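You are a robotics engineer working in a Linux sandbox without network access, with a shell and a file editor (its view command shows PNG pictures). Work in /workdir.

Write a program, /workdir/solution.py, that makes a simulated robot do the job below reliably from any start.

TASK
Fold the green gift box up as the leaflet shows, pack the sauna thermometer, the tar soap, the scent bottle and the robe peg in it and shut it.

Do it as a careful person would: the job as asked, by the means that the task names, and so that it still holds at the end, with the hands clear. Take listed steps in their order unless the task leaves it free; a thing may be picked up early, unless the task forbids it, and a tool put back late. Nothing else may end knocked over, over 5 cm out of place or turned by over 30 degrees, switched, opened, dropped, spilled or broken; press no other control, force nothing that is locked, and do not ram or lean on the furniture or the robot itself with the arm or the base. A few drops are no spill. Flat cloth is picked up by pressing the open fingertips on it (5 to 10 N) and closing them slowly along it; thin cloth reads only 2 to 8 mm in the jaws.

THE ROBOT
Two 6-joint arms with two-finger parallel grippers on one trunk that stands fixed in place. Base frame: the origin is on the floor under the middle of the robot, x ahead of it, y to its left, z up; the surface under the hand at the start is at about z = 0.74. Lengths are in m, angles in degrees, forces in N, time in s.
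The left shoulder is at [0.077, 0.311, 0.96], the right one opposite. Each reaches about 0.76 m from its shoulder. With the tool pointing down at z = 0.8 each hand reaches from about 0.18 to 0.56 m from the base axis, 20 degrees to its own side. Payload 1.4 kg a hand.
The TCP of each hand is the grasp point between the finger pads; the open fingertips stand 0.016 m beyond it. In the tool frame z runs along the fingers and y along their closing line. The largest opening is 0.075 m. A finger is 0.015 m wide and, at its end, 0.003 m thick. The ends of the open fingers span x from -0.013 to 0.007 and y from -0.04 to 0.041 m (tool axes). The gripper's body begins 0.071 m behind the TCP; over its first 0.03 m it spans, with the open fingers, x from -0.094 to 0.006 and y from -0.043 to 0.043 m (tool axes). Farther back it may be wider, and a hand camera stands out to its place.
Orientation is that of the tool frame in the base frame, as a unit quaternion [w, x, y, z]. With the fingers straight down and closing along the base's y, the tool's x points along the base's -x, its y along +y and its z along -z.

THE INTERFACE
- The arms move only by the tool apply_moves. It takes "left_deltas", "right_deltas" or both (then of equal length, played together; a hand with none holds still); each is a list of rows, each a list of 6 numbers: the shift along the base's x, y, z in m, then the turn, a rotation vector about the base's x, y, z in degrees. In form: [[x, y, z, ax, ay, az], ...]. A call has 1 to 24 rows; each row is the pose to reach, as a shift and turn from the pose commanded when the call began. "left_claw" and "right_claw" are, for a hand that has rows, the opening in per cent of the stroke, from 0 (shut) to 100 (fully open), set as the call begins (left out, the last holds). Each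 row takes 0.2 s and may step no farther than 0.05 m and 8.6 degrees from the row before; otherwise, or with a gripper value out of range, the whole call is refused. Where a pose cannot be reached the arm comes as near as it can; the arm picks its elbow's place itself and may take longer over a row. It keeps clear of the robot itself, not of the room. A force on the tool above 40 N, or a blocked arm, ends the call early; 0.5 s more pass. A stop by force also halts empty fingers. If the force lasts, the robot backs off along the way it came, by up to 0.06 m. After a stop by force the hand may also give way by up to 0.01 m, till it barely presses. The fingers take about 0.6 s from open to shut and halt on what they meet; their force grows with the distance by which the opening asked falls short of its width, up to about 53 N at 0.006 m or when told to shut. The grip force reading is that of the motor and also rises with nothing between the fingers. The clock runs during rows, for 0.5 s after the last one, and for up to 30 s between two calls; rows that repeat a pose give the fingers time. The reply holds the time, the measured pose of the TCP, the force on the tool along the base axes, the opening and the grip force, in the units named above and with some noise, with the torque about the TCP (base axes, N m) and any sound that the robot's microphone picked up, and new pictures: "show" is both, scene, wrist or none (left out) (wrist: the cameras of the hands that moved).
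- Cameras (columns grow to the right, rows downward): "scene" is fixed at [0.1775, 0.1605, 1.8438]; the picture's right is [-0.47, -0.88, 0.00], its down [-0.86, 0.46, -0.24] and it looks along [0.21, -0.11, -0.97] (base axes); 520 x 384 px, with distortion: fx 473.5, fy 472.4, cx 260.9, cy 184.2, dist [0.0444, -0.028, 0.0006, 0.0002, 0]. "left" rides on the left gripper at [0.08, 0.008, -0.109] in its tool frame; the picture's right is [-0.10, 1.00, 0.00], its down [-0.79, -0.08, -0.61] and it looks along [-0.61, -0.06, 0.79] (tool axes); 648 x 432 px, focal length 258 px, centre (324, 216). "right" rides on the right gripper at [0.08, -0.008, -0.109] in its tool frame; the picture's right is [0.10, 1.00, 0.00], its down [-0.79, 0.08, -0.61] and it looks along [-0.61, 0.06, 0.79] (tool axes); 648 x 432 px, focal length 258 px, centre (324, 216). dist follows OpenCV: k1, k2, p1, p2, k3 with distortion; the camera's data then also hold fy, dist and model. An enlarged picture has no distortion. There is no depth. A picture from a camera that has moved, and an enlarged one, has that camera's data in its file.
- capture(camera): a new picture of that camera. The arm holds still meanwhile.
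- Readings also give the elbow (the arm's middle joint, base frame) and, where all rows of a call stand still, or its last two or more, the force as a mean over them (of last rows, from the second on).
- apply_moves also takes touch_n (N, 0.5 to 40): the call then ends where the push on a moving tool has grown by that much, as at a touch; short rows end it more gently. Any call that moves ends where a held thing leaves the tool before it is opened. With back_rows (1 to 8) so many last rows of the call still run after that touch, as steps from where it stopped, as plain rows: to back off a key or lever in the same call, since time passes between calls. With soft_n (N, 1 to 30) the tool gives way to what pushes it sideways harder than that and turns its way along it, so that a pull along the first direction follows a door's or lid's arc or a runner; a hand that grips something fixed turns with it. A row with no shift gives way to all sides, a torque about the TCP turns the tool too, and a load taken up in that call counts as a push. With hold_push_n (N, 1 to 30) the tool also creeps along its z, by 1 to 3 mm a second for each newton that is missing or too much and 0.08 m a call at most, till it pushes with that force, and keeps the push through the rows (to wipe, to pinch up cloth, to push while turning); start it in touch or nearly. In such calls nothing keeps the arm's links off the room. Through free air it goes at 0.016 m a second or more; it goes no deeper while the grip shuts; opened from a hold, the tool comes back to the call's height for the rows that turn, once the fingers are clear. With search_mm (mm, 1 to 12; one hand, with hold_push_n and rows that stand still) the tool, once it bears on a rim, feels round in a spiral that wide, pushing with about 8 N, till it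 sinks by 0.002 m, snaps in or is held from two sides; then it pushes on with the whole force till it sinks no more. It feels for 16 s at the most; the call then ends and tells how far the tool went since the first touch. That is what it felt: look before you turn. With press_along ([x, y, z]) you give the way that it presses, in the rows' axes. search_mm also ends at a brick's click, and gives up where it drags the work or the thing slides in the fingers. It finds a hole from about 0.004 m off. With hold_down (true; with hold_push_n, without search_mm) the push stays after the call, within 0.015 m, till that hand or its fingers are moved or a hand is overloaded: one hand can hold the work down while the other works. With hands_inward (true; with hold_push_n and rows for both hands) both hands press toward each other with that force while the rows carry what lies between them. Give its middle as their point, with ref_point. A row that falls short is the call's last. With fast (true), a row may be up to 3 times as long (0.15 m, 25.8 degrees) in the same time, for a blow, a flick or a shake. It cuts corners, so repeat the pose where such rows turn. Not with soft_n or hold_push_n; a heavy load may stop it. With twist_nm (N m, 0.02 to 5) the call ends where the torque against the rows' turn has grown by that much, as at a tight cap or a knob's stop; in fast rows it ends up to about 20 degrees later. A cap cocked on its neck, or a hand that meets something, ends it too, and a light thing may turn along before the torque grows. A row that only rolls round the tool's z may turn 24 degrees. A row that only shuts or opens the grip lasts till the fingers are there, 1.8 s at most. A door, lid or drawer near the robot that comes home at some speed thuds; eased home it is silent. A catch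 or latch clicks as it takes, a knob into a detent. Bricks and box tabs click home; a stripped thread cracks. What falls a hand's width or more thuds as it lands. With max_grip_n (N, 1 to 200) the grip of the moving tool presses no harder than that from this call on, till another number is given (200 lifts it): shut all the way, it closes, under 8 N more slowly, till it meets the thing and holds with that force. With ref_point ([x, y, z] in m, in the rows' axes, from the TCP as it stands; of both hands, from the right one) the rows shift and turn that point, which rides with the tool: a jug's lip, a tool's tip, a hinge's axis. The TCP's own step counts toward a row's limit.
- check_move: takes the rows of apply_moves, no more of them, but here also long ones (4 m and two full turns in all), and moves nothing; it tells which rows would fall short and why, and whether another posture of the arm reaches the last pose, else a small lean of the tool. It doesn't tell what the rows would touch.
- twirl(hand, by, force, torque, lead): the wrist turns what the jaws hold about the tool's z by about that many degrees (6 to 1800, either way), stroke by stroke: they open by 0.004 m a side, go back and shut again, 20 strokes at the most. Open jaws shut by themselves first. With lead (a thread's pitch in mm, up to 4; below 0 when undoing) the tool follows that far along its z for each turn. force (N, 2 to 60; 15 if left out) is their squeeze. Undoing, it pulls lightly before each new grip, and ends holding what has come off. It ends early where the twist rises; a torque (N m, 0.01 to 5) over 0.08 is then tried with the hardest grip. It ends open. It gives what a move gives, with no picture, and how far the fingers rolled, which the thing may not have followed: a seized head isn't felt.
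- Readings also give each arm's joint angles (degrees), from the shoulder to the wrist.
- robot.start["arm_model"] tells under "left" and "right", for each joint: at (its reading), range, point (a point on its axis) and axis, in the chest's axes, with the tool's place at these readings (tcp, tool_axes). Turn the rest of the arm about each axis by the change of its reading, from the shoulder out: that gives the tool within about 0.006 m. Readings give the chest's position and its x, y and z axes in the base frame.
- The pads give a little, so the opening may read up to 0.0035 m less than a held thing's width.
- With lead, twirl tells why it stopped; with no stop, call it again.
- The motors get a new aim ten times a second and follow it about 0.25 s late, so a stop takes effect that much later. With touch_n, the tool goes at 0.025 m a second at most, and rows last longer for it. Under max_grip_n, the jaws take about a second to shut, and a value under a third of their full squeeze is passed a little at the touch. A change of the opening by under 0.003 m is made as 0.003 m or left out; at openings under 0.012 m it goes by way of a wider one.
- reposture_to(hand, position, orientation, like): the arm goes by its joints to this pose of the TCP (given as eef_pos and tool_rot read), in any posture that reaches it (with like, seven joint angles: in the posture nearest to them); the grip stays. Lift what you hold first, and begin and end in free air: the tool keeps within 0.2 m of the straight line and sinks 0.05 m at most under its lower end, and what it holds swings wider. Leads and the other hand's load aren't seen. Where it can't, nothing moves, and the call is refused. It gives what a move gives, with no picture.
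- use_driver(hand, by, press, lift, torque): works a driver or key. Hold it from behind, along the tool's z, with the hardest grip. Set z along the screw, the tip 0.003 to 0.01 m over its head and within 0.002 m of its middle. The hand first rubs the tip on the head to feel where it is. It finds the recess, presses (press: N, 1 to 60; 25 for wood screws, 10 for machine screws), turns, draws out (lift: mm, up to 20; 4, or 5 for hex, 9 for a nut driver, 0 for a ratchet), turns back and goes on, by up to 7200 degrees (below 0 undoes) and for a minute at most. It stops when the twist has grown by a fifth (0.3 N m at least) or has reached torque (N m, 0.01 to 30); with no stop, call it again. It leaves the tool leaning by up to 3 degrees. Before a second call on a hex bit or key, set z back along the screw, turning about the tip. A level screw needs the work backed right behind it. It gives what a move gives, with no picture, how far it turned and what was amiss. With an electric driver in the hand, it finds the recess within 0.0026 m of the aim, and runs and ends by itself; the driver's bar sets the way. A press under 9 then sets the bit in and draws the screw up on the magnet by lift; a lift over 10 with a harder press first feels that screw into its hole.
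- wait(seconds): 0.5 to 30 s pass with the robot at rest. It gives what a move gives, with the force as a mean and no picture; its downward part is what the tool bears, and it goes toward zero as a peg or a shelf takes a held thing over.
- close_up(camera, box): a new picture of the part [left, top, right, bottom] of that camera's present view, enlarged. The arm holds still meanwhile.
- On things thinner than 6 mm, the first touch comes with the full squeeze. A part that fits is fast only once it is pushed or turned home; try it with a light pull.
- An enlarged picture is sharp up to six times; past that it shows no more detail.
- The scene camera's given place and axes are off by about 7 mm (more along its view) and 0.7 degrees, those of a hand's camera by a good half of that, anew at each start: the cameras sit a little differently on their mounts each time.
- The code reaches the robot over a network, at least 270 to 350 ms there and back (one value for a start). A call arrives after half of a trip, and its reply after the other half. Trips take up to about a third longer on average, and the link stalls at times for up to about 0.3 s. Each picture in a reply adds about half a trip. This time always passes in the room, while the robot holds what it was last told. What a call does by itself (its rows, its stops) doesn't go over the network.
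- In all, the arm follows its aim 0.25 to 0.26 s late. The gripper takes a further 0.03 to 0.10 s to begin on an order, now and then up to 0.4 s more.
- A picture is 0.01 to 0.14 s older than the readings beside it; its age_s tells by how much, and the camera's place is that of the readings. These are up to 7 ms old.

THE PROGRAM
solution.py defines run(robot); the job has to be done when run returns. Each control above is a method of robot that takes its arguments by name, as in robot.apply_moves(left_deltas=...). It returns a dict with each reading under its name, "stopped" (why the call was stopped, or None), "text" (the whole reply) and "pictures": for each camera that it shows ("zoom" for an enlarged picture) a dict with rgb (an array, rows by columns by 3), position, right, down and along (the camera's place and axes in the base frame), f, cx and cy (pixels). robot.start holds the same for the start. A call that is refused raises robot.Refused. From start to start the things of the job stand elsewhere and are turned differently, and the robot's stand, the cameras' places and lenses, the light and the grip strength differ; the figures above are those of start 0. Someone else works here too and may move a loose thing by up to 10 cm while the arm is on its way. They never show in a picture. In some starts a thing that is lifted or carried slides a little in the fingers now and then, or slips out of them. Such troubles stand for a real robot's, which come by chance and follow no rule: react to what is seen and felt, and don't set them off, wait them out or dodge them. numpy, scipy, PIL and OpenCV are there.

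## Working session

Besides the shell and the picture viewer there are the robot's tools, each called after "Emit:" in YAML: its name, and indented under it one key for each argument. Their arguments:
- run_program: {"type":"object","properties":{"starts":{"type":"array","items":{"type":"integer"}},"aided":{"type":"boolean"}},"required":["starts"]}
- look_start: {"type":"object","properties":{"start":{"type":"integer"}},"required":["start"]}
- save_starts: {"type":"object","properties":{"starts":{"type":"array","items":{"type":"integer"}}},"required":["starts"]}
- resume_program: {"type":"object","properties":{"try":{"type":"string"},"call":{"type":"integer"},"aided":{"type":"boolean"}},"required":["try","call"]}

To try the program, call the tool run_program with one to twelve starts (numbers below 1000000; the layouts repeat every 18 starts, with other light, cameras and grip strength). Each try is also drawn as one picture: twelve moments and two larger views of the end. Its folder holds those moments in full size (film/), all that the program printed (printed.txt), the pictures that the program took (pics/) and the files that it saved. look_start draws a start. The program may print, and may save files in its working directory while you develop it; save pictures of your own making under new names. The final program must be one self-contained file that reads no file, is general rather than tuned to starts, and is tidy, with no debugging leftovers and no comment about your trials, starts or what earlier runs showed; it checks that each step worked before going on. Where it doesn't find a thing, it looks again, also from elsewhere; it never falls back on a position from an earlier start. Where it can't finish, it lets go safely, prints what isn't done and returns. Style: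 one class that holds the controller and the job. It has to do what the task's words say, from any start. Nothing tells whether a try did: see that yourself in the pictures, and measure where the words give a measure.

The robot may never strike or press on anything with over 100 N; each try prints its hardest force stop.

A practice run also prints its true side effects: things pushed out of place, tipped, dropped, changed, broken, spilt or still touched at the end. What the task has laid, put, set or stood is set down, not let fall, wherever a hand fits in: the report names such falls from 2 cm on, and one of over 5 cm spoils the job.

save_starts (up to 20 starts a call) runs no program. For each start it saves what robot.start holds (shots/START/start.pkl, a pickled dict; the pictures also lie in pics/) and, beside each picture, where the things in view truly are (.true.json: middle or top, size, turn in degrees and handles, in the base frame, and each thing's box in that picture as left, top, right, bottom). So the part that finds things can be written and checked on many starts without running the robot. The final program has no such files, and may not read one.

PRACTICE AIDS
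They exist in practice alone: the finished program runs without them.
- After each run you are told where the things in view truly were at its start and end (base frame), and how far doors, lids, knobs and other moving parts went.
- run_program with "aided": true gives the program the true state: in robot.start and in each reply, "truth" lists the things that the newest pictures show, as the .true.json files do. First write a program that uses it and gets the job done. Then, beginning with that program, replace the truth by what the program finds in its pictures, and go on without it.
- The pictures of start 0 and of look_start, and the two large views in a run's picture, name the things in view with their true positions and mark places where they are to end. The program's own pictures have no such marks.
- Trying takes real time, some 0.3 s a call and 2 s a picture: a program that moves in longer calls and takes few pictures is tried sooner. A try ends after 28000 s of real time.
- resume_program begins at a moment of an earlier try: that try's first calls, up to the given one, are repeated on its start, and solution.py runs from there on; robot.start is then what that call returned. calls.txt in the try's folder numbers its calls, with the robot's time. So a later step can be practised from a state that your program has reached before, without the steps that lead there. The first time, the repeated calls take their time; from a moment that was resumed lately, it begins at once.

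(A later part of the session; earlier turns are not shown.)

```bash
cd /workdir && cat src/40_handle.py src/70_job.py src/90_run.py dev/har.py
```

```text
    # ------------------------------------------------------------------ placing the box

    def over_box(self, place, yaw=0, tilt=0, toward=0):
        """A hand's pose at a place in the box frame; the turns count from the box's far side."""
        return self.box @ tool(place, yaw + 180, tilt, toward + 180)

    def plan_station(self, wish, angles, spot):
        """The pose nearest to the wish at which the box rests on the table and keeps off the leaflet."""
        frames = panel_frames(angles)
        corners = np.vstack([[*spot, 0]] + [apply(frames[name], np.pad(panel.outline, ((0, 0), (0, 1))))
                                            for name, panel in PANELS.items()])
        props = [(x, y, 0) for x, y in ((.1, .08), (.1, -.08), (-.1, .08), (-.1, -.08), (0, .2), (0, -.17))]

        def cost(change):
            box = on_table(*np.add(wish, change))
            short = max(0, .022 - self.room[cells(apply(box, props))].min())
            if self.leaflet is not None:
                short += max(0, .006 - to_block(apply(inverse(self.leaflet) @ box, corners), *LEAFLET).min())
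            return np.linalg.norm([*np.divide(change, (.01, .03, 4)), short / .002])

        changes = (np.array(list(np.ndindex(21, 17, 7))) - [14, 8, 3]) * [.005, .01, 3]
        return on_table(*np.add(wish, min(changes, key=cost)))

    def slide_box(self, target, press=10):
        """Slides the box toward a pose under the open fingertips of one hand."""
        spots = [(0, .01), (0, .2), (0, .105)][any(map(self.packed, THINGS)):]
        for part, spot, tilt, hand, yaw in product((1, .5, .25), spots, (0, 20), (L, R), (-30, 15, -75)):
            end = blend(self.box, target, part)
            halfway = blend(self.box, end, .5)
            place = apply(halfway, [*spot, CARD + .007 * sincos(tilt)[0]])
            yaw = yaw * SIDE[hand] if not tilt else heading(place - SHOULDER[hand])
            touch = inverse(halfway) @ tool(place, yaw, tilt, yaw)
            if all(self.reaches(hand, box @ touch, .025) and self.room[cells((box @ touch)[:3, 3])] > .04
                   and apply(box, touch[:3, 3])[0] > .26 for box in (self.box, end)):
                break
        else:
            raise RuntimeError('no hand can slide the box')
        self.approach({hand: self.box @ touch}, {hand: STROKE})
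        self.go(hand, lifted(self.box @ touch, .004), pushing(self.box @ touch, -Z * press), step=.02, ramp=5)
        touch, aim = inverse(self.box) @ self.tip(hand), end @ touch
        drag = .25 * press * unit(aim[:3, 3] - self.goal(hand)[:3, 3] + Z * 1e-3) * [1, 1, 0]
        self.go(hand, pushing(self.goal(hand), drag - Z * press), pushing(aim, drag - Z * press), step=.012, turn=3)
        self.box = self.tip(hand) @ inverse(touch)
        self.box = on_table(*self.box[:2, 3], heading(self.box[:, 0]))
        self.go(hand, pushing(aim, -Z * press), aim, lifted(aim, .07), step=.02, ramp=5)

    def place_box(self, station):
        target = self.stations[station]
        self.achieve('the box is not where the hands can work on it', lambda: self.slide_box(target),
                     lambda: (np.array(apart(self.box, target)) < (.008, 3)).all())

    def approach(self, aims, jaws, height=.07):
        """Brings hands over their aims at the box; a hand with no aim goes aside."""
        self.travel({hand: self.raised(hand, aims[hand], height) if hand in aims else self.rest(hand)
                     for hand in SIDE}, jaws, hold=1)
        self.check_box(list(aims))

    # ------------------------------------------------------------------ handling the things

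    def packed(self, name):
        x, y, _ = apply(inverse(self.box), self.things[name][:3, 3])
        return abs(x) < .1 and abs(y) < .08 and self.angles['inner wall'] > 60

    def free_room(self, name):
        """For each cell, how much room the thing would have there."""
        room = np.minimum(self.room, ndimage.distance_transform_edt(1 - self.footprint(self.box, self.angles)) * CELL)
        for other, place in self.things.items():
            if other != name:
                room = np.minimum(room, np.linalg.norm(GRID - place[:3, 3], axis=2) - THINGS[other].radius)
        return room - THINGS[name].radius

    def plan_carry(self, name, targets, lift):
        """The best hand, its pose in the thing's frame and the thing's goal, or None."""
        model, place, plans = THINGS[name], self.things[name], []
        for tilt, yaw, hand in product((0, 15, 30), range(0, 360, 30 if model.round else 180), SIDE):
            def reachable(frame):
                return all(self.reaches(hand, lifted(frame @ grip, up)) for up in (0, lift))

            grip = tool(model.grip + Z * .007 * sincos(tilt)[0], yaw, tilt, yaw)
            if np.linalg.norm(place[:3, 3] - SHOULDER[hand]) < .62 and reachable(place):
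                twist = np.abs(self.solve(hand, place @ grip) - self.arms[hand].home)[5] / 400
                for cost, spot, turn in targets(hand):
                    goal = pose(rotation(Z * (turn - yaw)), spot)
                    if reachable(goal):
                        plans.append((cost + tilt / 100 + twist, hand, grip, goal))
                        break
        return min(plans, key=lambda plan: plan[0])[1:] if plans else None

    def plan_pull(self, name):
        """The hand, and its pose on top of a thing that no hand can grip."""
        top = apply(self.things[name], THINGS[name].grip * [2, 0, 0] + Z * THINGS[name].top)
        for tilt, hand, turn in product((20, 30, 40, 50, 0), SIDE, (0, -25, 25)):
            yaw = heading(top - SHOULDER[hand]) + turn
            touch = tool(top + Z * .005 * sincos(tilt)[0], yaw, tilt, yaw)
            if self.reaches(hand, touch) and self.reaches(hand, lifted(touch, .04)):
                return hand, inverse(self.things[name]) @ touch, None
        raise Unfinished(f'the {name} lies out of reach')

    def pull(self, name, hand, touch):
        """Draws a thing nearer under the shut fingertips."""
        start = self.things[name][:3, 3]
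        room = self.free_room(name)

        def cost(end):
            squeeze = np.maximum(.01 - room[cells(np.linspace(start, end, 8)[2:])], 0)
            return abs(np.linalg.norm(end - SHOULDER[hand]) - .42) + 4 * squeeze.mean() + 4 * squeeze[-1]

        ends = [start + rotation(Z * turn) @ X * far for turn in range(0, 360, 15) for far in (.06, .1, .14, .18)]
        end = next(end for end in sorted(ends, key=cost) + [start] if self.reaches(hand, shift(*end - start) @ touch))
        aim, drag = shift(*end - start) @ touch, 1.5 * unit(end - start + Z * 1e-4)
        self.go(hand, lifted(touch, .006), touch, pushing(touch, -4 * Z), jaw=0, ramp=2)
        self.go(hand, pushing(touch, drag - 4 * Z), pushing(aim, drag - 4 * Z), aim, lifted(aim, .04), step=.01)
        self.things[name] = shift(*end - start) @ self.things[name]

    def carry(self, name, hand, grip, goal, lift):
        model, arm = THINGS[name], self.arms[hand]
        start, end = self.things[name] @ grip, goal @ grip
        self.go(hand, lifted(start, .035), start, jaw=model.width + .026)
        self.go(hand, start, jaw=0, grip=25, hold=3)
        if abs(arm.width - model.width) > .007:
            raise RuntimeError(f'the {name} is not in the fingers')
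        self.go(hand, lifted(start, lift))
        self.travel({hand: lifted(end, lift)}, height=end[2, 3] - TABLE + lift, grip=None, step=.025)
        self.things[name] = goal
        self.go(hand, lifted(end, .008), step=.012)
        self.go(hand, pushing(end, -2 * Z), step=.004, hold=1)
        self.go(hand, end, jaw=arm.width + .009, grip=200, hold=2)
        self.go(hand, lifted(end, .03), self.raised(hand, end, .08), step=.012)

    def bring(self, name, targets, lift):
        """Takes a thing to one of its targets, or draws it nearer; it is looked at before and after."""
        for _ in range(4):
            place = self.things[name]
            hand, grip, goal = self.plan_carry(name, targets, lift) or self.plan_pull(name)
            self.travel({hand: self.raised(hand, place @ grip, .09), OTHER[hand]: self.rest(OTHER[hand])},
                        {hand: STROKE}, hold=2)
            self.look_at(name, hand)
            if (np.array(apart(place, self.things[name])) < (.02, 15)).all():
                break
        else:
            raise RuntimeError(f'the {name} is seen in another place each time')
        if goal is None:
            self.pull(name, hand, self.things[name] @ grip)
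        else:
            self.carry(name, hand, grip, goal, lift)
        self.go(hand, self.raised(hand, self.goal(hand), .12), jaw=STROKE, hold=2)
        self.look_at(name, hand)

    def look_at(self, name, hand):
        """Notes where a thing lies that should be under a hand."""
        place = self.find_thing(name, [self.photo(hand)], self.things[name][:3, 3])
        if place is None:
            self.search([name])
        else:
            self.things[name] = place

    def clear_table(self):
        """Moves the things aside that lie where the box will be worked on."""
        boxes = [(blend(self.box, self.stations['far side'], part), {}) for part in (.25, .5, .75)]
        boxes += [(self.stations[station], angles) for station, (_, angles, _) in STATIONS.items()]
        used = np.sum([self.footprint(box, angles) for box, angles in boxes], 0)
        aside = ndimage.distance_transform_edt(used == 0) * CELL

        def in_the_way(name):
            return aside[cells(self.things[name][:3, 3])] < THINGS[name].radius + .035

        def spots(name, hand):
            reach = np.linalg.norm(GRID - SHOULDER[hand], axis=2)
            cost = (np.linalg.norm(GRID - self.things[name][:3, 3], axis=2) / 4 + 3 * np.maximum(reach - .42, 0)
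                    + 8 * np.maximum(.05 - self.free_room(name), 0) + 9 * (reach < .2) + 9 * (GRID[..., 0] < .24)
                    + 20 * np.maximum(THINGS[name].radius + .055 - aside, 0))[::5, ::5].ravel()
            places = GRID[::5, ::5].reshape(-1, 3)
            return [(cost[index], places[index], heading(places[index] - SHOULDER[hand]))
                    for index in np.argsort(cost)[:25]]

        for name in sorted(THINGS, key=lambda name: -aside[cells(self.things[name][:3, 3])]):
            self.achieve(f'the {name} is in the way', lambda: self.bring(name, cache(partial(spots, name)), .042),
                         lambda: not in_the_way(name), look=False)

    def pack(self, name):
        def slot(hand):
            yaw = heading(-self.box[:, 0]) - (0 if THINGS[name].round else 90 * SIDE[hand])
            return [(0, apply(self.box, [*SLOTS[name], CARD]), yaw)]

        def done():
            place = inverse(self.box) @ self.things[name]
            askew = 0 if THINGS[name].round else abs(place[0, 0])
            return np.linalg.norm(place[:2, 3] - SLOTS[name]) < .014 and askew < .3

        self.achieve(f'the {name} is not packed', lambda: self.bring(name, slot, .066), done)

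    # ------------------------------------------------------------------ the job

    def achieve(self, failure, act, done, tries=5, look=True, needed=True):
        """Acts and looks again till something is done."""
        for _ in range(tries):
            if done():
                return
            try:
                act()
            except RuntimeError as trouble:
                self.note(trouble)
                self.let_go()
            if look:
                self.observe()
        if needed and not done():
            raise Unfinished(failure)

    def note(self, trouble):
        print('Trying again:', trouble)

    def locate_blank(self):
        for further in (False, True, False):
            self.overview = self.survey(further)
            self.box = self.find_blank(self.overview)
            if self.box is not None:
                self.leaflet = self.find_leaflet(self.overview)
                return
        raise Unfinished('the flat box is nowhere to be seen')

    def look_around(self):
        """Finds the blank, calibrates the arms on it, and maps the table."""
        self.locate_blank()
        if self.box[1, 1] > 0:
            self.leaflet = None
            self.set_up_arms(mirrored=True)
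            self.let_go()
            self.locate_blank()
        chance, photos = np.random.default_rng(0), []
        self.park(L, R)
        for hand in SIDE:
            spots = (tool(apply(self.box, [0, y, .07]), -60 * SIDE[hand], tilt, -60 * SIDE[hand])
                     for tilt in (0, 20, 40) for y in (.07, .15, 0, .22, -.05, .28))
            self.travel({hand: next((spot for spot in spots if self.reaches(hand, spot, .03)), self.rest(hand))},
                        {hand: STROKE}, hold=2)
            self.sight_fingertips(hand)
            photos += self.blank_photos(hand, 10, chance)
        self.calibrate(photos)
        self.first_box, self.leaflet = self.box, self.find_leaflet(self.overview)
        self.room = self.map_table(self.overview)
        self.stations = {name: self.plan_station(*station) for name, station in STATIONS.items()}
        self.search(list(THINGS), self.overview)

    def steps(self):
        return [self.look_around, self.clear_table, self.observe,
                partial(self.fold_edge, 'far side'), partial(self.fold_edge, 'near side'), self.fold_ears,
                partial(self.achieve, 'the front wall is not locked', self.roll_front,
                        lambda: min(self.angles[name] for name in ('front wall', 'wall top', 'inner wall')) > 75, 7),
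                partial(self.fold_edge, 'far wing'), partial(self.fold_edge, 'near wing'), partial(self.fold_edge, 'flap'),
                partial(self.place_box, 'lid'), *(partial(self.pack, name) for name in THINGS),
                partial(self.achieve, 'the lid is not shut', self.shut_lid, lambda: self.angles['lid'] > 86, 1)]

    def run(self):
        try:
            for step in self.steps():
                step()
            self.park(L, R)
        except (Unfinished, RuntimeError, self.robot.Refused) as trouble:
            self.let_go()
            print('The job is not finished:', trouble)


def run(robot):
    BoxPacker(robot).run()
"""development harness: logging, truth, checkpoints"""
import sys, pickle, time, os, traceback
sys.path.insert(0,'/workdir/dev')
from sol import *
np.set_printoptions(precision=4,suppress=True,linewidth=200)
TN={'front wall':'front wall','wall top':'wall top','inner wall':'inner wall','back wall':'back wall','lid':'lid','lid flap':'flap'}
for a,b in (('right','near'),('left','far')):
    for k in ('side','front ear','back ear'): TN[f'{a} {k}']=f'{b} {k}'
    TN[f'{a} lid wing']=f'{b} wing'
def short(k): return ''.join(w[0] for w in k.split()) if ' ' in k else k
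class Wrap:
    def __init__(s,robot): s._r=robot; s.n=0; s.start=robot.start; s.Refused=robot.Refused; s.truth={}; s.fresh=set(); s.f=open('log.txt','w'); s.t=robot.start.get('t',0); s.note(robot.start)
    def note(s,r):
        T=r.get('truth') or []
        if T: s.fresh=set()
        for t in T: k=t['name'].replace('green gift box ',''); s.truth[k]=t; s.fresh.add(k)
        s.t=r.get('t',s.t)
    def log(s,*a): print(f'[{s.n} {s.t:.0f}s]',*a,file=s.f,flush=True)
    def __getattr__(s,k):
        f=getattr(s._r,k)
        def g(**a):
            s.n+=1; r=f(**a); s.note(r)
            if k in('apply_moves','wait','reposture_to'):
                ex=[l for l in r['text'].split('\n') if not l.startswith(('t:','left_','right_','chest','left joints','right joints','stops so far'))]
                if ex: s.log('TEXT',ex,'rows',len(a.get('left_deltas',a.get('right_deltas',[]))),where())
            return r
        return g
def where(): return '>'.join(f'{f.name}:{f.lineno}' for f in traceback.extract_stack() if f.filename.endswith('sol.py') and f.name not in('send','move','go','run','attempt'))
class Dev(BoxPacker):
    def __init__(s,robot,src=None):
        w=Wrap(robot); s.shots=[]; s.W=np.eye(4)
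        if src:
            d=pickle.load(open(f'/workdir/runs/{src}.pkl','rb')); w.n=d.pop('_n'); t=d.pop('_truth'); t.update(w.truth); w.truth=t
            s.__dict__.update(d); s.robot=w
        else: super().__init__(w)
    def log(s,*a): s.robot.log(*a)
    def mark(s,tag):
        d={k:v for k,v in s.__dict__.items() if k not in('robot','shots')}; d['_n']=s.robot.n; d['_truth']=s.robot.truth
        d['reply']={k:v for k,v in s.reply.items() if k!='pictures'}
        pickle.dump(d,open(tag+'.pkl','wb')); s.log('MARK',tag)
    def tangles(s):
        o={}
        for k,v in TN.items():
            if s.mirrored: v=v.replace('near','@').replace('far','near').replace('@','far')
            if k in s.robot.truth: o[v]=s.robot.truth[k]['now']
        return o
    def tbox(s,raw=False):
        T=s.robot.truth; b=T['green gift box']; ang={v:T[k]['now'] for k,v in TN.items() if k in T}; F=panel_frames(ang)
        P=[[0,0]];Q=[b['centre'][:2]]; B=on_table(*b['centre'][:2],b['yaw'])
        for k,v in TN.items():
            if k in s.robot.fresh and 'ear' not in k and 'wing' not in k:
                P.append(apply(F[v],PANELS[v].pivot)[:2]); Q.append(T[k]['pivot'][:2])
        if len(P)>2:
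            P=np.array(P);Q=np.array(Q); p=P-P.mean(0);q=Q-Q.mean(0); a=heading([(p*q).sum(),(p[:,0]*q[:,1]-p[:,1]*q[:,0]).sum()])
            B=on_table(*(Q.mean(0)-rotation(Z*a)[:2,:2]@P.mean(0)),a)
        if s.mirrored: B=MIRROR@B@np.diag([-1.,1,1,1])
        return B if raw else s.W@B
    def tthing(s,k):
        t=s.robot.truth[k]; T=pose(rotation(Z*t['yaw']),t['centre'])
        return s.W@s.flip@T@s.flip
    def align(s): s.W=s.box@inverse(s.tbox(True)); s.log('align',s.W[:2,3]*1000,round(heading(s.W[:,0]),2))
    def photo(s,hand):
        p=super().photo(hand); aided=bool(s.robot.truth)
        s.shots.append(dict(hand=hand,rgb=np.clip(p.rgb+.5,0,255).astype(np.uint8),posture=p.posture,where=where(),n=s.robot.n,cam=s.camera(p),box=s.box,angles=dict(s.angles),
            goal=s.goal(hand),tip=s.tip(hand),dq=p.posture[0]+s.arms[hand].offset-s.arms[hand].joints,lean=s.arms[hand].lean,width=s.arms[hand].width,
            **(dict(tbox=s.tbox(True),tangles=s.tangles(),truth=dict(s.robot.truth),fresh=set(s.robot.fresh)) if aided else {})))
        return p
    USE_TRUTH=True
    def state(s,a=None):
        a=a or s.tangles(); B=s.tbox()
        return f"box {B[0,3]:.3f},{B[1,3]:.3f},{heading(B[:,0])%360:.0f} "+' '.join(f'{short(k)}={v:.0f}' for k,v in a.items() if abs(v)>.5)
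    def trace(s,tag):
        if s.robot.truth: s.log(tag,s.state(),'e',*[((s.tip(h)-s.goal(h))[:3,3]@s.box[:3,:3]*1000).round().astype(int) for h in (L,R)])
    def note(s,t): s.log('TROUBLE',t,'|','>'.join(f'{f.name}:{f.lineno}' for f in traceback.extract_tb(t.__traceback__)))
    def calibrate(s,photos):
        r=super().calibrate(photos); s.log('cal',len(photos),np.sort(r)[[len(r)//2,-2,-1]].round(1))
        if s.robot.truth: s.align()
        return r
    def measure(s,photos):
        s.box=s.tbox(); s.angles.update(s.tangles()); s.log('seen',s.state())
    def check_box(s,hands):
        for h in hands[:1]: s.photo(h)
    def find_thing(s,name,photos,around=None):
        F=super().find_thing(name,photos,around); e=''
        if F is not None and name in s.robot.truth: d=inverse(s.tthing(name))@F; e=f"err {d[0,3]*1000:.0f},{d[1,3]*1000:.0f},{heading(d[:,0]):.0f} at {F[0,3]:.2f},{F[1,3]:.2f} tilt {s.robot.truth[name]['tilt']}"
        s.log('thing',name[-6:],len(photos),f'{s.last_score:.2f}',e); return F
    def play(s,first=0,last=99):
        for i,step in enumerate(s.steps()):
            if first<=i<=last: step(); s.mark(f's{i}')
    def save(s):
        s.mark('end')
        for x in s.shots: x['rgb']=cv2.imencode('.png',x['rgb'])[1]
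        pickle.dump(s.shots,open('shots.pkl','wb'))
def load(run,tag='end'):
    d=pickle.load(open(f'/workdir/runs/{run}/{tag}.pkl','rb')); b=Dev.__new__(Dev); b.__dict__.update(d)
    S=pickle.load(open(f'/workdir/runs/{run}/shots.pkl','rb'))
    for x in S: x['rgb']=cv2.imdecode(x['rgb'],1).astype(np.float32)
    return b,[SimpleNamespace(**x) for x in S]
def guarded(robot,job,src=None,cls=Dev):
    b=cls(robot,src)
    try: job(b)
    except Exception: b.log(traceback.format_exc()); print(traceback.format_exc()[-400:])
    finally: b.save()
```

```bash
cd /workdir && for s in 0 3 17; do echo "== $s"; cat runs/080_start$s/log.txt | cut -c1-200 | head -60; done
```

```text
== 0
[61 142s] cal 20 [1.9 3.9 6.5]
[61 142s] align [0.9549 0.7759] -1.04
[61 142s] thing ometer 8 0.81 err 1,-3,1 at 0.53,0.20 tilt 0
[61 142s] thing r soap 8 0.88 err -8,1,1 at 0.47,0.36 tilt 0
[61 142s] thing bottle 8 0.88 err 6,1,-1 at 0.25,-0.39 tilt 0
[61 142s] thing be peg 8 0.93 err -4,1,-103 at 0.38,-0.39 tilt 0
[61 142s] MARK s0
[63 169s] thing bottle 1 0.85 err 5,1,-1 at 0.25,-0.39 tilt 0
[73 190s] thing bottle 1 0.88 err 0,5,-0 at 0.30,-0.50 tilt 0
[75 194s] thing be peg 1 0.91 err -4,-0,-103 at 0.38,-0.39 tilt 0
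[85 211s] thing be peg 1 0.93 err -3,1,-114 at 0.40,-0.42 tilt 0
[87 216s] thing r soap 1 0.80 err -5,2,-1 at 0.47,0.36 tilt 0
[97 236s] thing r soap 1 0.85 err -1,6,0 at 0.46,0.42 tilt 0
[99 241s] thing ometer 1 0.78 err 1,-1,-1 at 0.53,0.20 tilt 0
[109 262s] thing ometer 1 0.87 err -6,-7,-0 at 0.34,0.52 tilt 0
[109 262s] MARK s1
[112 269s] seen box 0.348,0.004,193 
[112 269s] MARK s2
[120 286s] seen box 0.362,0.017,191 
[128 303s] seen box 0.366,0.021,191 
[136 320s] seen box 0.368,0.023,191 
[144 336s] seen box 0.368,0.025,190 
[152 353s] seen box 0.369,0.025,190 
[152 353s] Traceback (most recent call last):
  File "/workdir/dev/har.py", line 101, in guarded
    try: job(b)
         ~~~^^^
  File "solution.py", line 3, in <lambda>
    def run(robot): guarded(robot,lambda b:b.play(0,4))
                                           ~~~~~~^^^^^
  File "/workdir/dev/har.py", line 89, in play
    if first<=i<=last: step(); s.mark(f's{i}')
                       ~~~~^^
  File "/workdir/dev/sol.py", line 1228, in fold_edge
    self.achieve(f'the {name} is not folded up', fold, lambda: self.angles[name] >= low, tries=9)
    ~~~~~~~~~~~~^^^^^^^^^^^^^^^^^^^^^^^^^^^^^^^^^^^^^^^^^^^^^^^^^^^^^^^^^^^^^^^^^^^^^^^^^^^^^^^^^
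  File "/workdir/dev/sol.py", line 1433, in achieve
    act()
    ~~~^^
  File "/workdir/dev/sol.py", line 1220, in fold
    self.place_box(recipe.station)
    ~~~~~~~~~~~~~~^^^^^^^^^^^^^^^^
  File "/workdir/dev/sol.py", line 971, in place_box
    self.achieve('the box is not where the hands can work on it', lambda: self.slide_box(target),
    ~~~~~~~~~~~~^^^^^^^^^^^^^^^^^^^^^^^^^^^^^^^^^^^^^^^^^^^^^^^^^^^^^^^^^^^^^^^^^^^^^^^^^^^^^^^^^
                 lambda: (np.array(apart(self.box, target)) < (.008, 3)).all())
                 ^^^^^^^^^^^^^^^^^^^^^^^^^^^^^^^^^^^^^^^^^^^^^^^^^^^^^^^^^^^^^^
  File "/workdir/dev/sol.py", line 1440, in achieve
    raise Unfinished(failure)
sol.Unfinished: the box is not where the hands can work on it

[152 353s] MARK end
== 3
[61 142s] cal 14 [ 5.  95.1 95.9]
[61 142s] align [0.6819 0.5197] 0.47
[61 142s] thing ometer 8 0.84 err -9,3,-1 at 0.44,0.37 tilt 0
[61 142s] thing r soap 8 0.80 err 2,-9,1 at 0.26,0.36 tilt 0
[61 142s] thing bottle 8 0.81 err -12,-9,-1 at 0.51,-0.37 tilt 0
[61 142s] thing be peg 8 0.92 err 3,12,178 at 0.35,-0.40 tilt 0
[61 142s] MARK s0
[63 168s] thing be peg 1 0.90 err 2,10,178 at 0.35,-0.40 tilt 0
[73 185s] thing be peg 1 0.93 err 5,11,168 at 0.38,-0.42 tilt 0
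[75 190s] thing bottle 1 0.86 err -6,-8,-1 at 0.51,-0.36 tilt 0
[85 209s] thing bottle 1 0.86 err 4,-13,1 at 0.38,-0.56 tilt 0
[87 215s] thing ometer 1 0.82 err -10,2,-2 at 0.44,0.37 tilt 0
[97 236s] thing ometer 1 0.88 err -6,-6,-1 at 0.44,0.42 tilt 0
[100 244s] thing r soap 1 0.53 
[113 268s] thing r soap 8 0.77 err -1,-5,1 at 0.26,0.35 tilt 0
[119 294s] thing r soap 1 0.59 
[132 316s] thing r soap 8 0.77 err -2,-4,1 at 0.27,0.35 tilt 0
[135 331s] thing r soap 1 0.53 
[148 354s] thing r soap 8 0.78 err -1,-4,-0 at 0.26,0.35 tilt 0
[154 380s] thing r soap 1 0.58 
[167 403s] thing r soap 8 0.77 err -1,-4,1 at 0.26,0.35 tilt 0
[170 418s] thing r soap 1 0.53 
[183 441s] thing r soap 8 0.77 err -1,-3,1 at 0.26,0.35 tilt 0
[189 467s] thing r soap 1 0.58 
[202 490s] thing r soap 8 0.78 err 4,-11,2 at 0.26,0.36 tilt 0
[205 505s] thing r soap 1 0.52 
[218 528s] thing r soap 8 0.78 err -1,-3,-0 at 0.26,0.35 tilt 0
[224 554s] thing r soap 1 0.58 
[237 577s] thing r soap 8 0.78 err 4,-12,1 at 0.26,0.36 tilt 0
[240 592s] thing r soap 1 0.51 
[253 616s] thing r soap 8 0.78 err -0,-3,-0 at 0.26,0.35 tilt 0
[259 642s] thing r soap 1 0.57 
[272 665s] thing r soap 8 0.68 
[287 694s] thing r soap 10 0.65 
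[299 720s] thing r soap 8 0.79 err 4,-11,1 at 0.26,0.36 tilt 0
[299 720s] Traceback (most recent call last):
  File "/workdir/dev/har.py", line 101, in guarded
    try: job(b)
         ~~~^^^
  File "solution.py", line 3, in <lambda>
    def run(robot): guarded(robot,lambda b:b.play(0,4))
                                           ~~~~~~^^^^^
  File "/workdir/dev/har.py", line 89, in play
    if first<=i<=last: step(); s.mark(f's{i}')
                       ~~~~^^
  File "/workdir/dev/sol.py", line 1099, in clear_table
    self.achieve(f'the {name} is in the way', lambda: self.bring(name, cache(partial(spots, name)), .042),
    ~~~~~~~~~~~~^^^^^^^^^^^^^^^^^^^^^^^^^^^^^^^^^^^^^^^^^^^^^^^^^^^^^^^^^^^^^^^^^^^^^^^^^^^^^^^^^^^^^^^^^^
                 lambda: not in_the_way(name), look=False)
                 ^^^^^^^^^^^^^^^^^^^^^^^^^^^^^^^^^^^^^^^^^
  File "/workdir/dev/sol.py", line 1440, in achieve
    raise Unfinished(failure)
sol.Unfinished: the tar soap is in the way

[299 720s] MARK end
== 17
[62 145s] cal 20 [2.7 3.6 4.1]
[62 145s] align [8.5389 0.0034] 0.72
[62 145s] thing ometer 8 0.50 
[62 145s] thing r soap 8 0.61 
[62 145s] thing bottle 8 0.75 err -17,-11,-3 at 0.36,-0.07 tilt 0
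[62 145s] thing be peg 8 0.76 err -3,7,-139 at 0.51,-0.03 tilt 0
[77 188s] thing ometer 10 0.59 
[77 188s] thing r soap 10 0.79 err -2,-8,-0 at 0.19,0.56 tilt 0
[89 218s] thing ometer 8 0.49 
[89 218s] Traceback (most recent call last):
  File "/workdir/dev/har.py", line 101, in guarded
    try: job(b)
         ~~~^^^
  File "solution.py", line 3, in <lambda>
    def run(robot): guarded(robot,lambda b:b.play(0,4))
                                           ~~~~~~^^^^^
  File "/workdir/dev/har.py", line 89, in play
    if first<=i<=last: step(); s.mark(f's{i}')
                       ~~~~^^
  File "/workdir/dev/sol.py", line 1475, in look_around
    self.search(list(THINGS), self.overview)
    ~~~~~~~~~~~^^^^^^^^^^^^^^^^^^^^^^^^^^^^^
  File "/workdir/dev/sol.py", line 921, in search
    raise Unfinished(f'the {names[0]} is nowhere to be seen')
sol.Unfinished: the sauna thermometer is nowhere to be seen

[89 218s] MARK end
```

```bash
cd /workdir && cat src/50_fold.py src/60_lid.py
```

```text
    # ------------------------------------------------------------------ folding the outer panels

    def crease(self, name, along=0, finger=1, lean=0):
        """A crease on the table as a hand works at it: x points out over the flat panel and z up.

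        finger is 1 if the finger on the tool's +y is the outer one; lean is about the closing line.
        """
        panel = PANELS[name]
        out = np.cross(Z, panel.axis)
        frame = pose(np.stack([out, np.cross(Z, out), Z], 1), panel.pivot * [1, 1, 0] + np.abs(panel.axis) * along)
        rim = PANELS['inner wall' if name == 'wall top' else name].outline
        return SimpleNamespace(frame=self.box @ frame, finger=finger, lean=lean,
                               length=(rim @ out[:2]).max() - panel.pivot @ out)

    @staticmethod
    def pad(crease, side, out, up, width, roll, force=(0, 0), torque=0):
        """An aim that puts the outer (side 1) or inner (side -1) fingertip at a spot by a crease."""
        turn = rotation(Y * roll) @ rotation(X * crease.lean) @ np.stack([Y * crease.finger, X * crease.finger, -Z], 1)
        spot = [out, 0, up + .007 * abs(sincos(crease.lean)[0])]
        frame = crease.frame @ pose(turn, spot) @ shift(0, -side * crease.finger * width / 2, 0)
        return pushing(frame, crease.frame[:3, ::2] @ force, apply(crease.frame, spot), -crease.frame[:3, 1] * torque)

    def nip(self, name, hand, *where, inset=.018, press=22, roll=-26):
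        """Lifts a flat panel's edge: one finger presses inside the crease and the hand rolls over it."""
        crease = self.crease(name, *where)
        span = inset + crease.length
        opening = min(STROKE, span + .008)

        def aim(width, roll, force=0, torque=0, up=CARD):
            return self.pad(crease, -1, -inset, up, width, roll, (0, -force), torque)

        self.approach({hand: aim(opening, -5)[0]}, {hand: opening})
        self.go(hand, aim(opening, 2.5, up=.008), aim(opening, 2.5), aim(opening, 2.5, press))
        self.go(hand, aim(span + .001, 3, press), jaw=span - .016, grip=7, hold=1)
        self.go(hand, aim(span, 3, press), grip=10.5)
        width = self.arms[hand].width
        self.go(hand, aim(width, 3, press), aim(width, -2, press, .2), aim(width - .001, roll / 2, press - 1, .3),
                aim(width - .003, roll, press - 5, .3), grip=16, step=.03, turn=7, ramp=9)
        self.go(hand, aim(STROKE, -8, 8), aim(STROKE, -5, up=.008), aim(STROKE, -5, up=.07),
                jaw=STROKE, grip=200, step=.02, turn=8)
        self.angles[name] = 12

    def hold_down(self, hand, spot, force):
        self.go(hand, lifted(spot, .005), spot, pushing(spot, -Z * force), step=.02)

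    def lift_off(self, hand):
        spot = self.goal(hand)
        self.go(hand, spot, lifted(spot, .08), step=.025, ramp=8)

    def sweep(self, name, end):
        """Sweeps a raised panel over to an angle with the outer finger, while the other hand holds the box."""
        recipe, start = EDGES[name], self.angles[name]
        hand, crease = recipe.sweep[0], self.crease(name, *recipe.sweep[1:])
        spot = tool(apply(self.box, [*recipe.spot, CARD]), *recipe.hold)
        depth = min(.012, crease.length * sincos(start)[0])

        def step(aims, jaw=None, **options):
            holds = [pushing(spot, -Z * recipe.force - .4 * wrench[:3] * [1, 1, 0]) for _, wrench in aims]
            self.move({hand: aims, OTHER[hand]: holds}, jaw and {hand: jaw}, **{'step': .01, 'ramp': 3, **options})

        def edge(angle, force, gap=0, below=depth):
            sin, cos = sincos(angle)
            return self.pad(crease, 1, crease.length * cos + gap, crease.length * sin - below, STROKE, recipe.roll, force)

        def arc(angle, push, below):
            sin, cos = sincos(angle)
            return edge(angle, (-push * cos - 4 * sin, 4 * cos - push * sin), 0, max(depth, below))

        def face(angle, force):
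            sin, cos = sincos(angle)
            radius = crease.length - .01
            return self.pad(crease, 1, radius * cos + CARD / 2 * sin, radius * sin + CARD / 2 * (1 - cos), .03, 0,
                            (-force * sin, force * cos))

        self.approach({hand: edge(start, (0, 0), .008)[0], OTHER[hand]: spot}, {hand: STROKE, OTHER[hand]: 0})
        self.hold_down(OTHER[hand], spot, recipe.force)
        step([edge(start, (0, 0), .008, depth - .002), edge(start, (0, -1), .007), edge(start, (-3, -1))]
             + [edge(start, (-6.5, -1))] * (start < 45), step=.015)
        rise = [arc(*stop) for stop in ((15, 8, 0), (25, 6.5, 0), (35, 4, .004), (50, 2.5, .008), (65, 1, .01), (80, 0, .01))
                if stop[0] > start + 3]
        for aims, ramp in ((rise[:2], 1.5), (rise[2:], 3)):
            if aims:
                step(aims, ramp=ramp)
        angle, force = max(80, start), min(5, recipe.push)
        for _ in range(7):
            ahead = min(end, angle + 38)
            step([face((angle + ahead) / 2, force), face(ahead, force if ahead < end else max(force, recipe.push))], .03)
            out, _, up = apply(inverse(crease.frame) @ self.tip(hand), Y * crease.finger * self.arms[hand].width / 2)
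            angle = heading([out, up - .007 * abs(sincos(crease.lean)[0])]) % 360
            if ahead == end and angle > end - 12:
                break
            force = np.clip(force + (ahead - angle) * .09, 3, 12)
        self.wait(3)
        self.angles[name] = np.interp(end, *SPRING_BACK)
        back = [face(angle, 0) for angle in np.linspace(end - 15, self.angles[name] - 20, 4)]
        step(back + [pushing(self.raised(hand, shift(*crease.frame[:3, 0] * .006) @ back[-1][0], .08), np.zeros(3))],
             step=.015, ramp=6)
        self.lift_off(OTHER[hand])

    def fold_edge(self, name):
        """Folds an outer panel so far over that it springs back to where it should rest."""
        recipe = EDGES[name]
        low, wish, _ = recipe.rest
        ends = [np.interp(wish, *SPRING_BACK[::-1])]

        def fold():
            self.place_box(recipe.station)
            if self.angles[name] < 4:
                return self.nip(name, *recipe.nip)
            if self.angles[name] > wish - 30 and len(ends) > 1:
                ends[-1] = min(172, ends[-1] + (wish - self.angles[name]) / .65)
            self.sweep(name, ends[-1])
            ends.append(ends[-1])

        self.achieve(f'the {name} is not folded up', fold, lambda: self.angles[name] >= low, tries=9)

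    # ------------------------------------------------------------------ the ears and the front wall

    def steadying(self, hand):
        """Where a hand holds the blank down while the other works at the far end of the floor."""
        return self.over_box([0, .185, CARD]) if hand == R else self.over_box([0, -.16, CARD], -90, 20, -90)

    def fold_ear(self, name):
        hand, postures = EARS[name]
        panel, postures = PANELS[name], np.transpose(postures)
        signs = np.sign([panel.outline[0, 0], panel.pivot[1]])

        def aim(angle, force=0, gap=.006):
            frame = panel_frames({panel.parent: 90, name: angle})[name]
            spot = [.1015 + np.interp(angle, (0, 70), (.012, .03)),
                    abs(panel.pivot[1]) + np.interp(angle, (10, 70), (.05, .038))]
            turns = (np.interp(angle, postures[0], values) for values in postures[1:])
            return pushing(self.over_box(apply(frame, [*spot * signs, -gap]), *turns), (self.box @ frame)[:3, 2] * force)

        start, spot = self.angles[name] - 3 if self.angles[name] < 0 else 0, self.steadying(OTHER[hand])
        self.approach({hand: aim(start, 0, .022)[0], OTHER[hand]: spot}, {hand: 0, OTHER[hand]: STROKE})
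        self.hold_down(OTHER[hand], spot, 15)
        self.go(hand, aim(start, 0, .022), *map(aim, np.linspace(start, 0, 4)))
        self.go(hand, *(aim(angle, .7) for angle in (*range(15, 166, 15), 170)), step=.012)
        self.wait(2)
        self.go(hand, aim(140), lifted(aim(130)[0], .04))
        self.lift_off(OTHER[hand])
        self.angles[name] = 92

    def nudge(self, name):
        """Pushes a side a little beyond upright, so that it stays upright."""
        sign, inward = np.sign(PANELS[name].pivot[0]), 1 if self.angles[name] < 91 else -1

        def aim(gap, force=0):
            out = .048 * sincos(91 + 6 * inward)[1] + (.006 + gap) * inward
            return pushing(self.over_box([sign * (.1015 + out), .05 if inward > 0 else .02, .038], 70, 10 - 10 * sign, 70),
                           self.box[:3, 0] * -sign * inward * force)

        self.approach({R: aim(.025)[0], L: self.steadying(L)}, {R: 0, L: STROKE})
        self.hold_down(L, self.steadying(L), 15)
        self.go(R, aim(.025), aim(.012), aim(0, 1.5), step=.01, hold=1)
        self.go(R, aim(.02), lifted(aim(.02)[0], .04))
        self.lift_off(L)
        self.angles[name] = 91

    def fold_ears(self):
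        for name in EARS:
            self.achieve(f'the {name} is not folded in', lambda: (self.place_box('tray'), self.fold_ear(name)),
                         lambda: self.angles[name] > 78)
        for name in SIDES_UP:
            self.achieve(f'the {name} is not upright', lambda: self.nudge(name), lambda: 87 < self.angles[name] < 96,
                         needed=False)

    def roll_front(self):
        """Raises the front wall, rolls the inner wall over the ears and rocks it till its tabs click home."""
        self.place_box('tray')
        rim = apply(panel_frames(self.angles)['inner wall'], [0, -.183, 0])
        if rim[2] < .003:
            return self.nip('wall top', L, .022, inset=.016, press=24, roll=-30)
        crease, spot = self.crease('front wall'), self.over_box([0, .045, CARD], 0, 28, 90)

        def aim(out, up, width, roll, force=(0, 0)):
            return self.pad(crease, -1, out / 1000, up / 1000, width / 1000, roll, force)

        def arc(angle, below, push, lift):
            sin, cos = sincos(angle + 6)
            return aim(100 * cos + 3.5, 100 * sin - below, 0, 20, (-push, lift))

        def over(angle, width, roll=0, force=6, radius=33):
            (sin, cos), (top_sin, top_cos) = sincos(angle), sincos(min(90, .72 * angle))
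            return aim(1.5 * cos - 6.7 * top_sin - radius * sin, 49.6 + 6.7 * top_cos + radius * cos + 1.5 * sin,
                       width, roll, (-force * cos, -force * sin))

        def step(*aims, jaw=None, **options):
            self.go(L, *aims, jaw=None if jaw is None else jaw / 1000, **{'step': .012, 'ramp': 3, **options})

        self.approach({L: aim(115, 6, 0, 20)[0], R: spot}, {L: 0, R: 0})
        self.hold_down(R, spot, 23)
        step(aim(115, 6, 0, 20), aim(104, 6, 0, 20), aim(102, 6, 0, 20, (-4, 1)))
        step(*(arc(*stop) for stop in ((5, 6, 5, 2), (10, 7, 5, 2), (20, 9, 4.5, 1.5), (30, 12, 4, 1), (40, 15, 3.5, 1),
                                       (50, 17, 3, 0), (60, 17, 3, 0), (70, 17, 3, 0), (80, 17, 3, 0))))
        step(over(25, 0, 15, 4, 28))
        step(over(60, 48, 8, 5, 30), jaw=48, step=.02)
        step(over(75, 48, 4), over(90, 48))
        step(over(105, 44), over(120, 42), jaw=44)
        step(over(135, 35), jaw=35)
        step(over(150, 27), jaw=27, grip=20)
        step(over(165, 18, 0, 4), jaw=18, hold=1)
        step(aim(-16, 17, 18, 0), jaw=0, grip=200, hold=12)
        clicks = 0
        for roll in (12, 0, 12, 0, -8, 0, -12, 0, 12, 0, -12, 0):
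            step(aim(-9, 18, 11, roll), hold=2)
            clicks += self.reply['text'].count('click')
            if clicks > 1 and not roll:
                break
        step(aim(-15, 20, 24, 0), jaw=24, hold=1)
        step(aim(-15, 65, 24, 0))
        step(aim(-3, 65, 0, 0), jaw=0, hold=1)
        step(aim(-3, 51, 0, 0, (0, -5)), aim(-3, 51, 0, 0, (0, -24)), hold=3)
        step(aim(-3, 51, 0, 0), aim(-3, 70, 0, 0), ramp=6)
        self.lift_off(R)
        self.angles.update({'front wall': 90, 'wall top': 90, 'inner wall': 90})

    # ------------------------------------------------------------------ the lid

    def on_lid(self, back, lid, along, gap=0):
        """A spot off the lid's outer face with the back wall and the lid at these angles, and the way in."""
        frame = panel_frames({'back wall': back, 'lid': lid})['lid']
        return apply(frame, [0, .1297 + along, -gap]), frame[:3, 2]

    def at_lid(self, place, tilt, force=(0, 0, 0)):
        return pushing(self.over_box(place, 0, tilt, 90), self.box[:3, :3] @ force)

    def raise_lid(self):
        """Raises the back wall and the lid, while the left hand holds the front wall."""
        def on(back, lid, tilt=20, force=2, along=.132, down=0):
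            place, inward = self.on_lid(back, lid, along, .002)
            return self.at_lid(place, tilt, inward * force - Z * down)

        def arc(angle, push, lift, gap=0):
            sin, cos = sincos(angle)
            return self.at_lid([0, .0766 + .202 * cos + gap, .202 * sin - .02], 20, (0, -push, lift))

        def swing(angle, force):
            turn = self.box @ about(PANELS['back wall'].pivot, X, angle) @ inverse(self.box)
            return pushing(turn @ flap, turn[:3, 2] * force)

        wall = self.pad(self.crease('front wall'), -1, -.003, .024, 0, 0)[0]
        flap = self.over_box([0, .2827 + .013 * sincos(self.angles['flap'])[1], .014], 0, 8, 90)
        self.approach({L: wall, R: flap}, {L: .0375, R: .045})
        self.move({L: [wall], R: [flap]}, step=.02)
        self.go(L, wall, jaw=0, hold=2)
        self.go(R, flap, jaw=0, grip=20, hold=2)
        self.go(R, swing(5, 1), swing(15, 2), swing(28, 2), swing(38, 2), step=.025)
        self.trace('swung')
        self.go(R, swing(24, 1), swing(10, 0), step=.025)
        self.go(R, swing(10, 0), lifted(swing(10, 0)[0], .05), jaw=.045, grip=200)
        self.trace('set')
        self.go(R, lifted(arc(8, 0, 0, .035)[0], .07), jaw=0, step=.03)
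        self.go(R, arc(8, 0, 0, .035), arc(8, 2, 0))
        self.go(R, *(arc(angle, 2.5, 1) for angle in (15, 25, 35, 45)), *(arc(angle, 2, .5) for angle in (55, 65, 75)),
                on(85, 0), on(85, 12), on(85, 25), ramp=3)
        self.trace('raised')
        self.go(R, on(85, 8, 20, 1), on(70, 5, 20, .5), on(55, 3, 25, 0), on(35, 3, 30, 0, .142), step=.025)
        self.go(L, wall, wall, wall, lifted(wall, .05), jaw=.0225, step=.02)
        self.trace('loose')
        brace = self.over_box([0, -.083, .045], 0, 40, -90) @ shift(0, -.006, 0)
        self.go(L, brace @ shift(0, 0, -.025), jaw=.012, step=.03)
        self.go(L, brace, pushing(brace, [0, -3, -10]), ramp=5)
        self.go(R, on(55, 3, 25, 1), on(70, 5, 20, 1.5), on(85, 10, down=.7),
                *(on(90, lid, down=.7) for lid in (20, 32, 44, 56)))
        self.trace('half')
        return brace

    def shut_lid(self):
        """Lowers the lid with the right hand and tucks its flap behind the front wall with the left."""
        def span(lid, force=3.5, brace=0, along=.0635, tilt=None):
            place, inward = self.on_lid(90, lid, along, .001)
            tilt = tilt or np.degrees(np.arccos((.0835 - place[1]) / STROKE))
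            return pushing(self.over_box(place, 0, tilt, 90) @ shift(0, -STROKE / 2, 0),
                           self.box[:3, :3] @ (inward * force - Y * brace), apply(self.box, place))

        def before(y, z):
            return self.over_box([0, y, z], 0, 50, -90)

        def tuck(lid, flap, force=0, along=.031, gap=0):
            frame = panel_frames({'back wall': 90, 'lid': lid, 'flap': flap})['flap']
            return pushing(before(*apply(frame, [0, .2827 + along, -CARD / 2 - gap])[1:]),
                           self.box[:3, :3] @ [0, force, -.2 * force])

        self.place_box('lid')
        brace = self.raise_lid()
        self.go(R, span(50, 2, along=.11, tilt=30), jaw=STROKE, step=.03)
        self.go(R, span(50, tilt=35), step=.01)
        self.go(L, brace, brace @ shift(0, 0, -.03), jaw=.018, ramp=5)
        self.go(L, before(-.125, .095), jaw=0)
        self.go(R, span(60), span(68), hold=1)
        self.angles.update({'back wall': 90, 'lid': 65})
        self.measure([self.photo(L)])
        lid = self.angles['lid']
        self.go(L, tuck(lid, 53, gap=.012), tuck(lid, 53, 1), step=.008)
        for stops in (((65, 3), (80, 5)), ((95, 6.5), (112, 7.5))):
            self.move({L: [tuck(lid, *stop) for stop in stops], R: [span(68, brace=force) for _, force in stops]},
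                      step=.005, hold=2)
            self.trace('pushed')
        self.move({L: [tuck(75, 110, 7.5, .027), tuck(81, 105, 7, .018)], R: [span(76, 5, 7), span(83, 6, 6)]},
                  step=.004, hold=1)
        self.trace('in')
        self.move({L: [tuck(81, 100, 0, .018), before(-.1, .07), before(-.14, .1)], R: [span(84, 6)]}, ramp=4)
        self.go(R, span(88, 10), span(91, 20), hold=2, ramp=3)
        self.go(R, span(90, 0), span(80, 0), lifted(span(80, 0)[0], .07))
        self.angles.update({'back wall': 90, 'lid': 92, 'flap': 88})

    def trace(self, tag):
        pass
```

```bash
cd /workdir && grep -n "^def \|^class \|    def " dev/ex.py | head -70; sed -n "/^def drag/,/^def [a-z]*(/p" dev/ex.py | head -40; sed -n "/^def shift/,/^def [a-z]*(/p" dev/ex.py | head -30
```

```text
2:class Count:
3:    def __init__(s,robot,n=0): s._r=robot; s.n=n; s.start=robot.start; s.Refused=robot.Refused
4:    def __getattr__(s,k):
6:        def g(**a): s.n+=1; return f(**a)
8:def begin(robot,src=None):
14:def mark(C,tag):
17:def up(T,z): return pose(p=[0,0,z])@T
18:def park(C,*hs):
26:def look(C,P=None,half=110):
28:def drag(C,x,y,yaw,pl=(0,-.10),pr=(0,.2),n=4):
30:    def at(k,h):
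35:    def F(h): d=at(1,h)[:3,3]-at(0,h)[:3,3]; return unit(d)*n*.35+[0,0,-n]
39:def fold(C,h,key,at,sg,G=17,n=27,final=.025):
61:def btool(C,p,yaw=0,tilt=0,toward=0):
65:def angs(C): return {v:C.truth[k]['now'] for k,v in NAMES.items() if k in C.truth}
66:def bvec(C,v): return C.B[:3,:3]@np.array(v,float)
67:def hold(C,h,T,n=22,claw=100):
70:def unhold(C,h):
72:def ear(C,h,key,f=1,r=.038,hg=.032,end=175,yaw=None,tilt=0,tw=0,wait=0):
76:    def at(phi,e=.006):
88:def gap(C,ql,qr):
94:def cq(h): return h.q+h.give(h.q,h.F)
95:def g_(C): return f'gap {gap(C,cq(C.L),cq(C.R))*1000:.0f}'
96:def A(C,*ks): a=angs(C); return ' '.join(f'{k}={a[k]:.0f}' for k in ks)
97:def err(C,h,K): 
99:def roll(C,L,R):
102:    def P(u,z,w,t,fu=0,fz=0): T=K.T(-u/1000,w/1000,t,z/1000); return (T,K.V(fu,fz),K.P(u/1000,z/1000))
103:    def step(way,**kw):
108:    def arc(th,r,f): a=np.radians(th+6); return P(r*np.cos(a)+3.5,r*np.sin(a)-6,0,20,-f,3*np.cos(a))
112:    def top(th,w,t,f=6,r=38): a=np.radians(th); return P(-3-r*np.sin(a),51+r*np.cos(a),w,t,-f*np.cos(a),-f*np.sin(a))
117:def fold2(C,h,key,at,sg,a=.017,n=26,wait=20,press=22,first=False):
140:def slide(C,h,x,y,yaw,at=(0,0),tyaw=0,n=10):
152:def fold3(C,h,key,at,sg,goal=90,wait=15,first=False):
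182:def shift(C,h,key,at,sg,x,y,yaw):
187:def sweep(C,h,key,at,sg,H=10,V=4.5,tilt=0,wait=15,press=20,end=160):
190:    def P(u,z,w,t,fu=0,fz=0):
194:    def step(way,**kw):
202:    def arc(th,H,V,d=0): a=np.radians(th); return P(L*np.cos(a),L*np.sin(a)-dep-d,w,3.5,-H,V)
207:    def face(th,w,t,f): a=np.radians(th); return P(r*np.cos(a)+.0015*np.sin(a),.0015+r*np.sin(a)-.0015*np.cos(a),w,t,-f*np.sin(a),f*np.cos(a))
213:def waits(C,t):
215:def over(C,h,key,at,sg,wait=15,n=16,press=0):
228:def gp(C):
231:def sweep2(C,h,o,key,at,sg,lean,Th,N=22,H=10,t0=6,wait=15,press=12,end=150):
233:    def P(u,z,w,t,fu=0,fz=0):
237:    def step(way,**kw):
249:    def arc(th,H,V,d=0): a=np.radians(th); return P(L*np.cos(a),L*np.sin(a)-dep-d+zl,w,t0,-H,V)
255:    def face(th,w,t,f): a=np.radians(th); return P(r*np.cos(a)+.0015*np.sin(a),.0015+r*np.sin(a)-.0015*np.cos(a),w,t,-f*np.sin(a),f*np.cos(a))
260:class Sweep(Crease):
261:    def __init__(s,C,h,o,key,at,sg,lean,Th,N=22,t0=6):
263:    def pad(s,u,z,w,t,fu=0,fz=0):
266:    def step(s,way,**kw):
273:    def arc(s,th,Fn,Ft,dep=0):
276:    def come(s):
278:    def first(s,Fn=11,Ft=4,top=30):
283:    def rise(s,H=9,Ft=4):
288:    def face(s,th,f,w=.03):
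291:    def over(s,end=154,press=17,wait=8,Ft=3.5):
296:def nip(C,h,key,at,sg,n=24,G=17,t=-26,wait=4,a=None,lean=0):
306:def nudge(C,h,key,y,yaw,tilt=0,tw=0,to=97):
308:    def at(u,z): return btool(C,[s*(101.5+u),y,z],yaw,tilt,tw)
313:def ear2(C,h,key,post,f=.7,r=.05,end=170,wait=2,hs=(.012,.030)):
317:    def at(phi,e=.006):
329:def roll2(C,L,R):
332:    def P(u,z,w,t,fu=0,fz=0): T=K.T(-u/1000,w/1000,t,z/1000); return (T,K.V(fu,fz),K.P(u/1000,z/1000))
333:    def step(way,**kw):
338:    def arc(th,d,f,v): a=np.radians(th+6); return P(100*np.cos(a)+3.5,100*np.sin(a)-d,0,20,-f,v)
342:    def top(th,w,t,f=6,r=33,o=0,mu=.65):
351:def rollkit(C,L):
353:    def P(u,z,w,t,fu=0,fz=0): T=K.T(-u/1000,w/1000,t,z/1000); return (T,K.V(fu,fz),K.P(u/1000,z/1000))
354:    def step(way,**kw):
def drag(C,x,y,yaw,pl=(0,-.10),pr=(0,.2),n=4):
    B0=C.tbox(); y0=np.degrees(np.arctan2(B0[1,0],B0[0,0])); dy=(yaw-y0+180)%360-180
    def at(k,h):
        B=pose(rot(Z,y0+dy*k),B0[:3,3]*(1-k)+k*np.array([x,y,.74]))
        return tool(apply(B,[*(pl if h is C.L else pr),.003]),(-35 if h is C.L else 35)+dy*(k-.5))
    C.go(left=up(at(0,C.L),.05),right=up(at(0,C.R),.05),left_claw=0,right_claw=0,joint='home')
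    C.go(**{h.name:[at(0,h),(at(0,h),[0,0,-n])] for h in (C.L,C.R)},step=.015)
    def F(h): d=at(1,h)[:3,3]-at(0,h)[:3,3]; return unit(d)*n*.35+[0,0,-n]
    C.go(**{h.name:[(at(k,h),F(h)) for k in (.5,1)]+[(at(1,h),[0,0,-n])] for h in (C.L,C.R)},step=.01)
    print('drag err',[(h.tip[:3,3]-at(1,h)[:3,3]).round(4) for h in (C.L,C.R)])
    C.go(**{h.name:[at(1,h),up(at(1,h),.05)] for h in (C.L,C.R)},step=.015); look(C); print(C.state())
def fold(C,h,key,at,sg,G=17,n=27,final=.025):
def shift(C,h,key,at,sg,x,y,yaw):
    K=Crease(C,h,key,at,sg); T=K.T(0,0,0,.024); T1=pose(rot(Z,yaw),[x,y,.74])@inv(C.B)@T
    C.move(h,up(T,.055),claw=50,joint='home',max_grip_n=200); C.move(h,T,step=.02); C.move(h,T,claw=0,max_grip_n=20,hold=2)
    C.move(h,T1,step=.012,turn=3); print('shift err',((h.tip[:3,3]-T1[:3,3])*1000).round(),h.width)
    C.move(h,[T1,T1,up(T1,.055)],claw=50,max_grip_n=200,step=.02); C.B=pose(rot(Z,yaw),[x,y,.74]); look(C); print(C.state())
def sweep(C,h,key,at,sg,H=10,V=4.5,tilt=0,wait=15,press=20,end=160):
```

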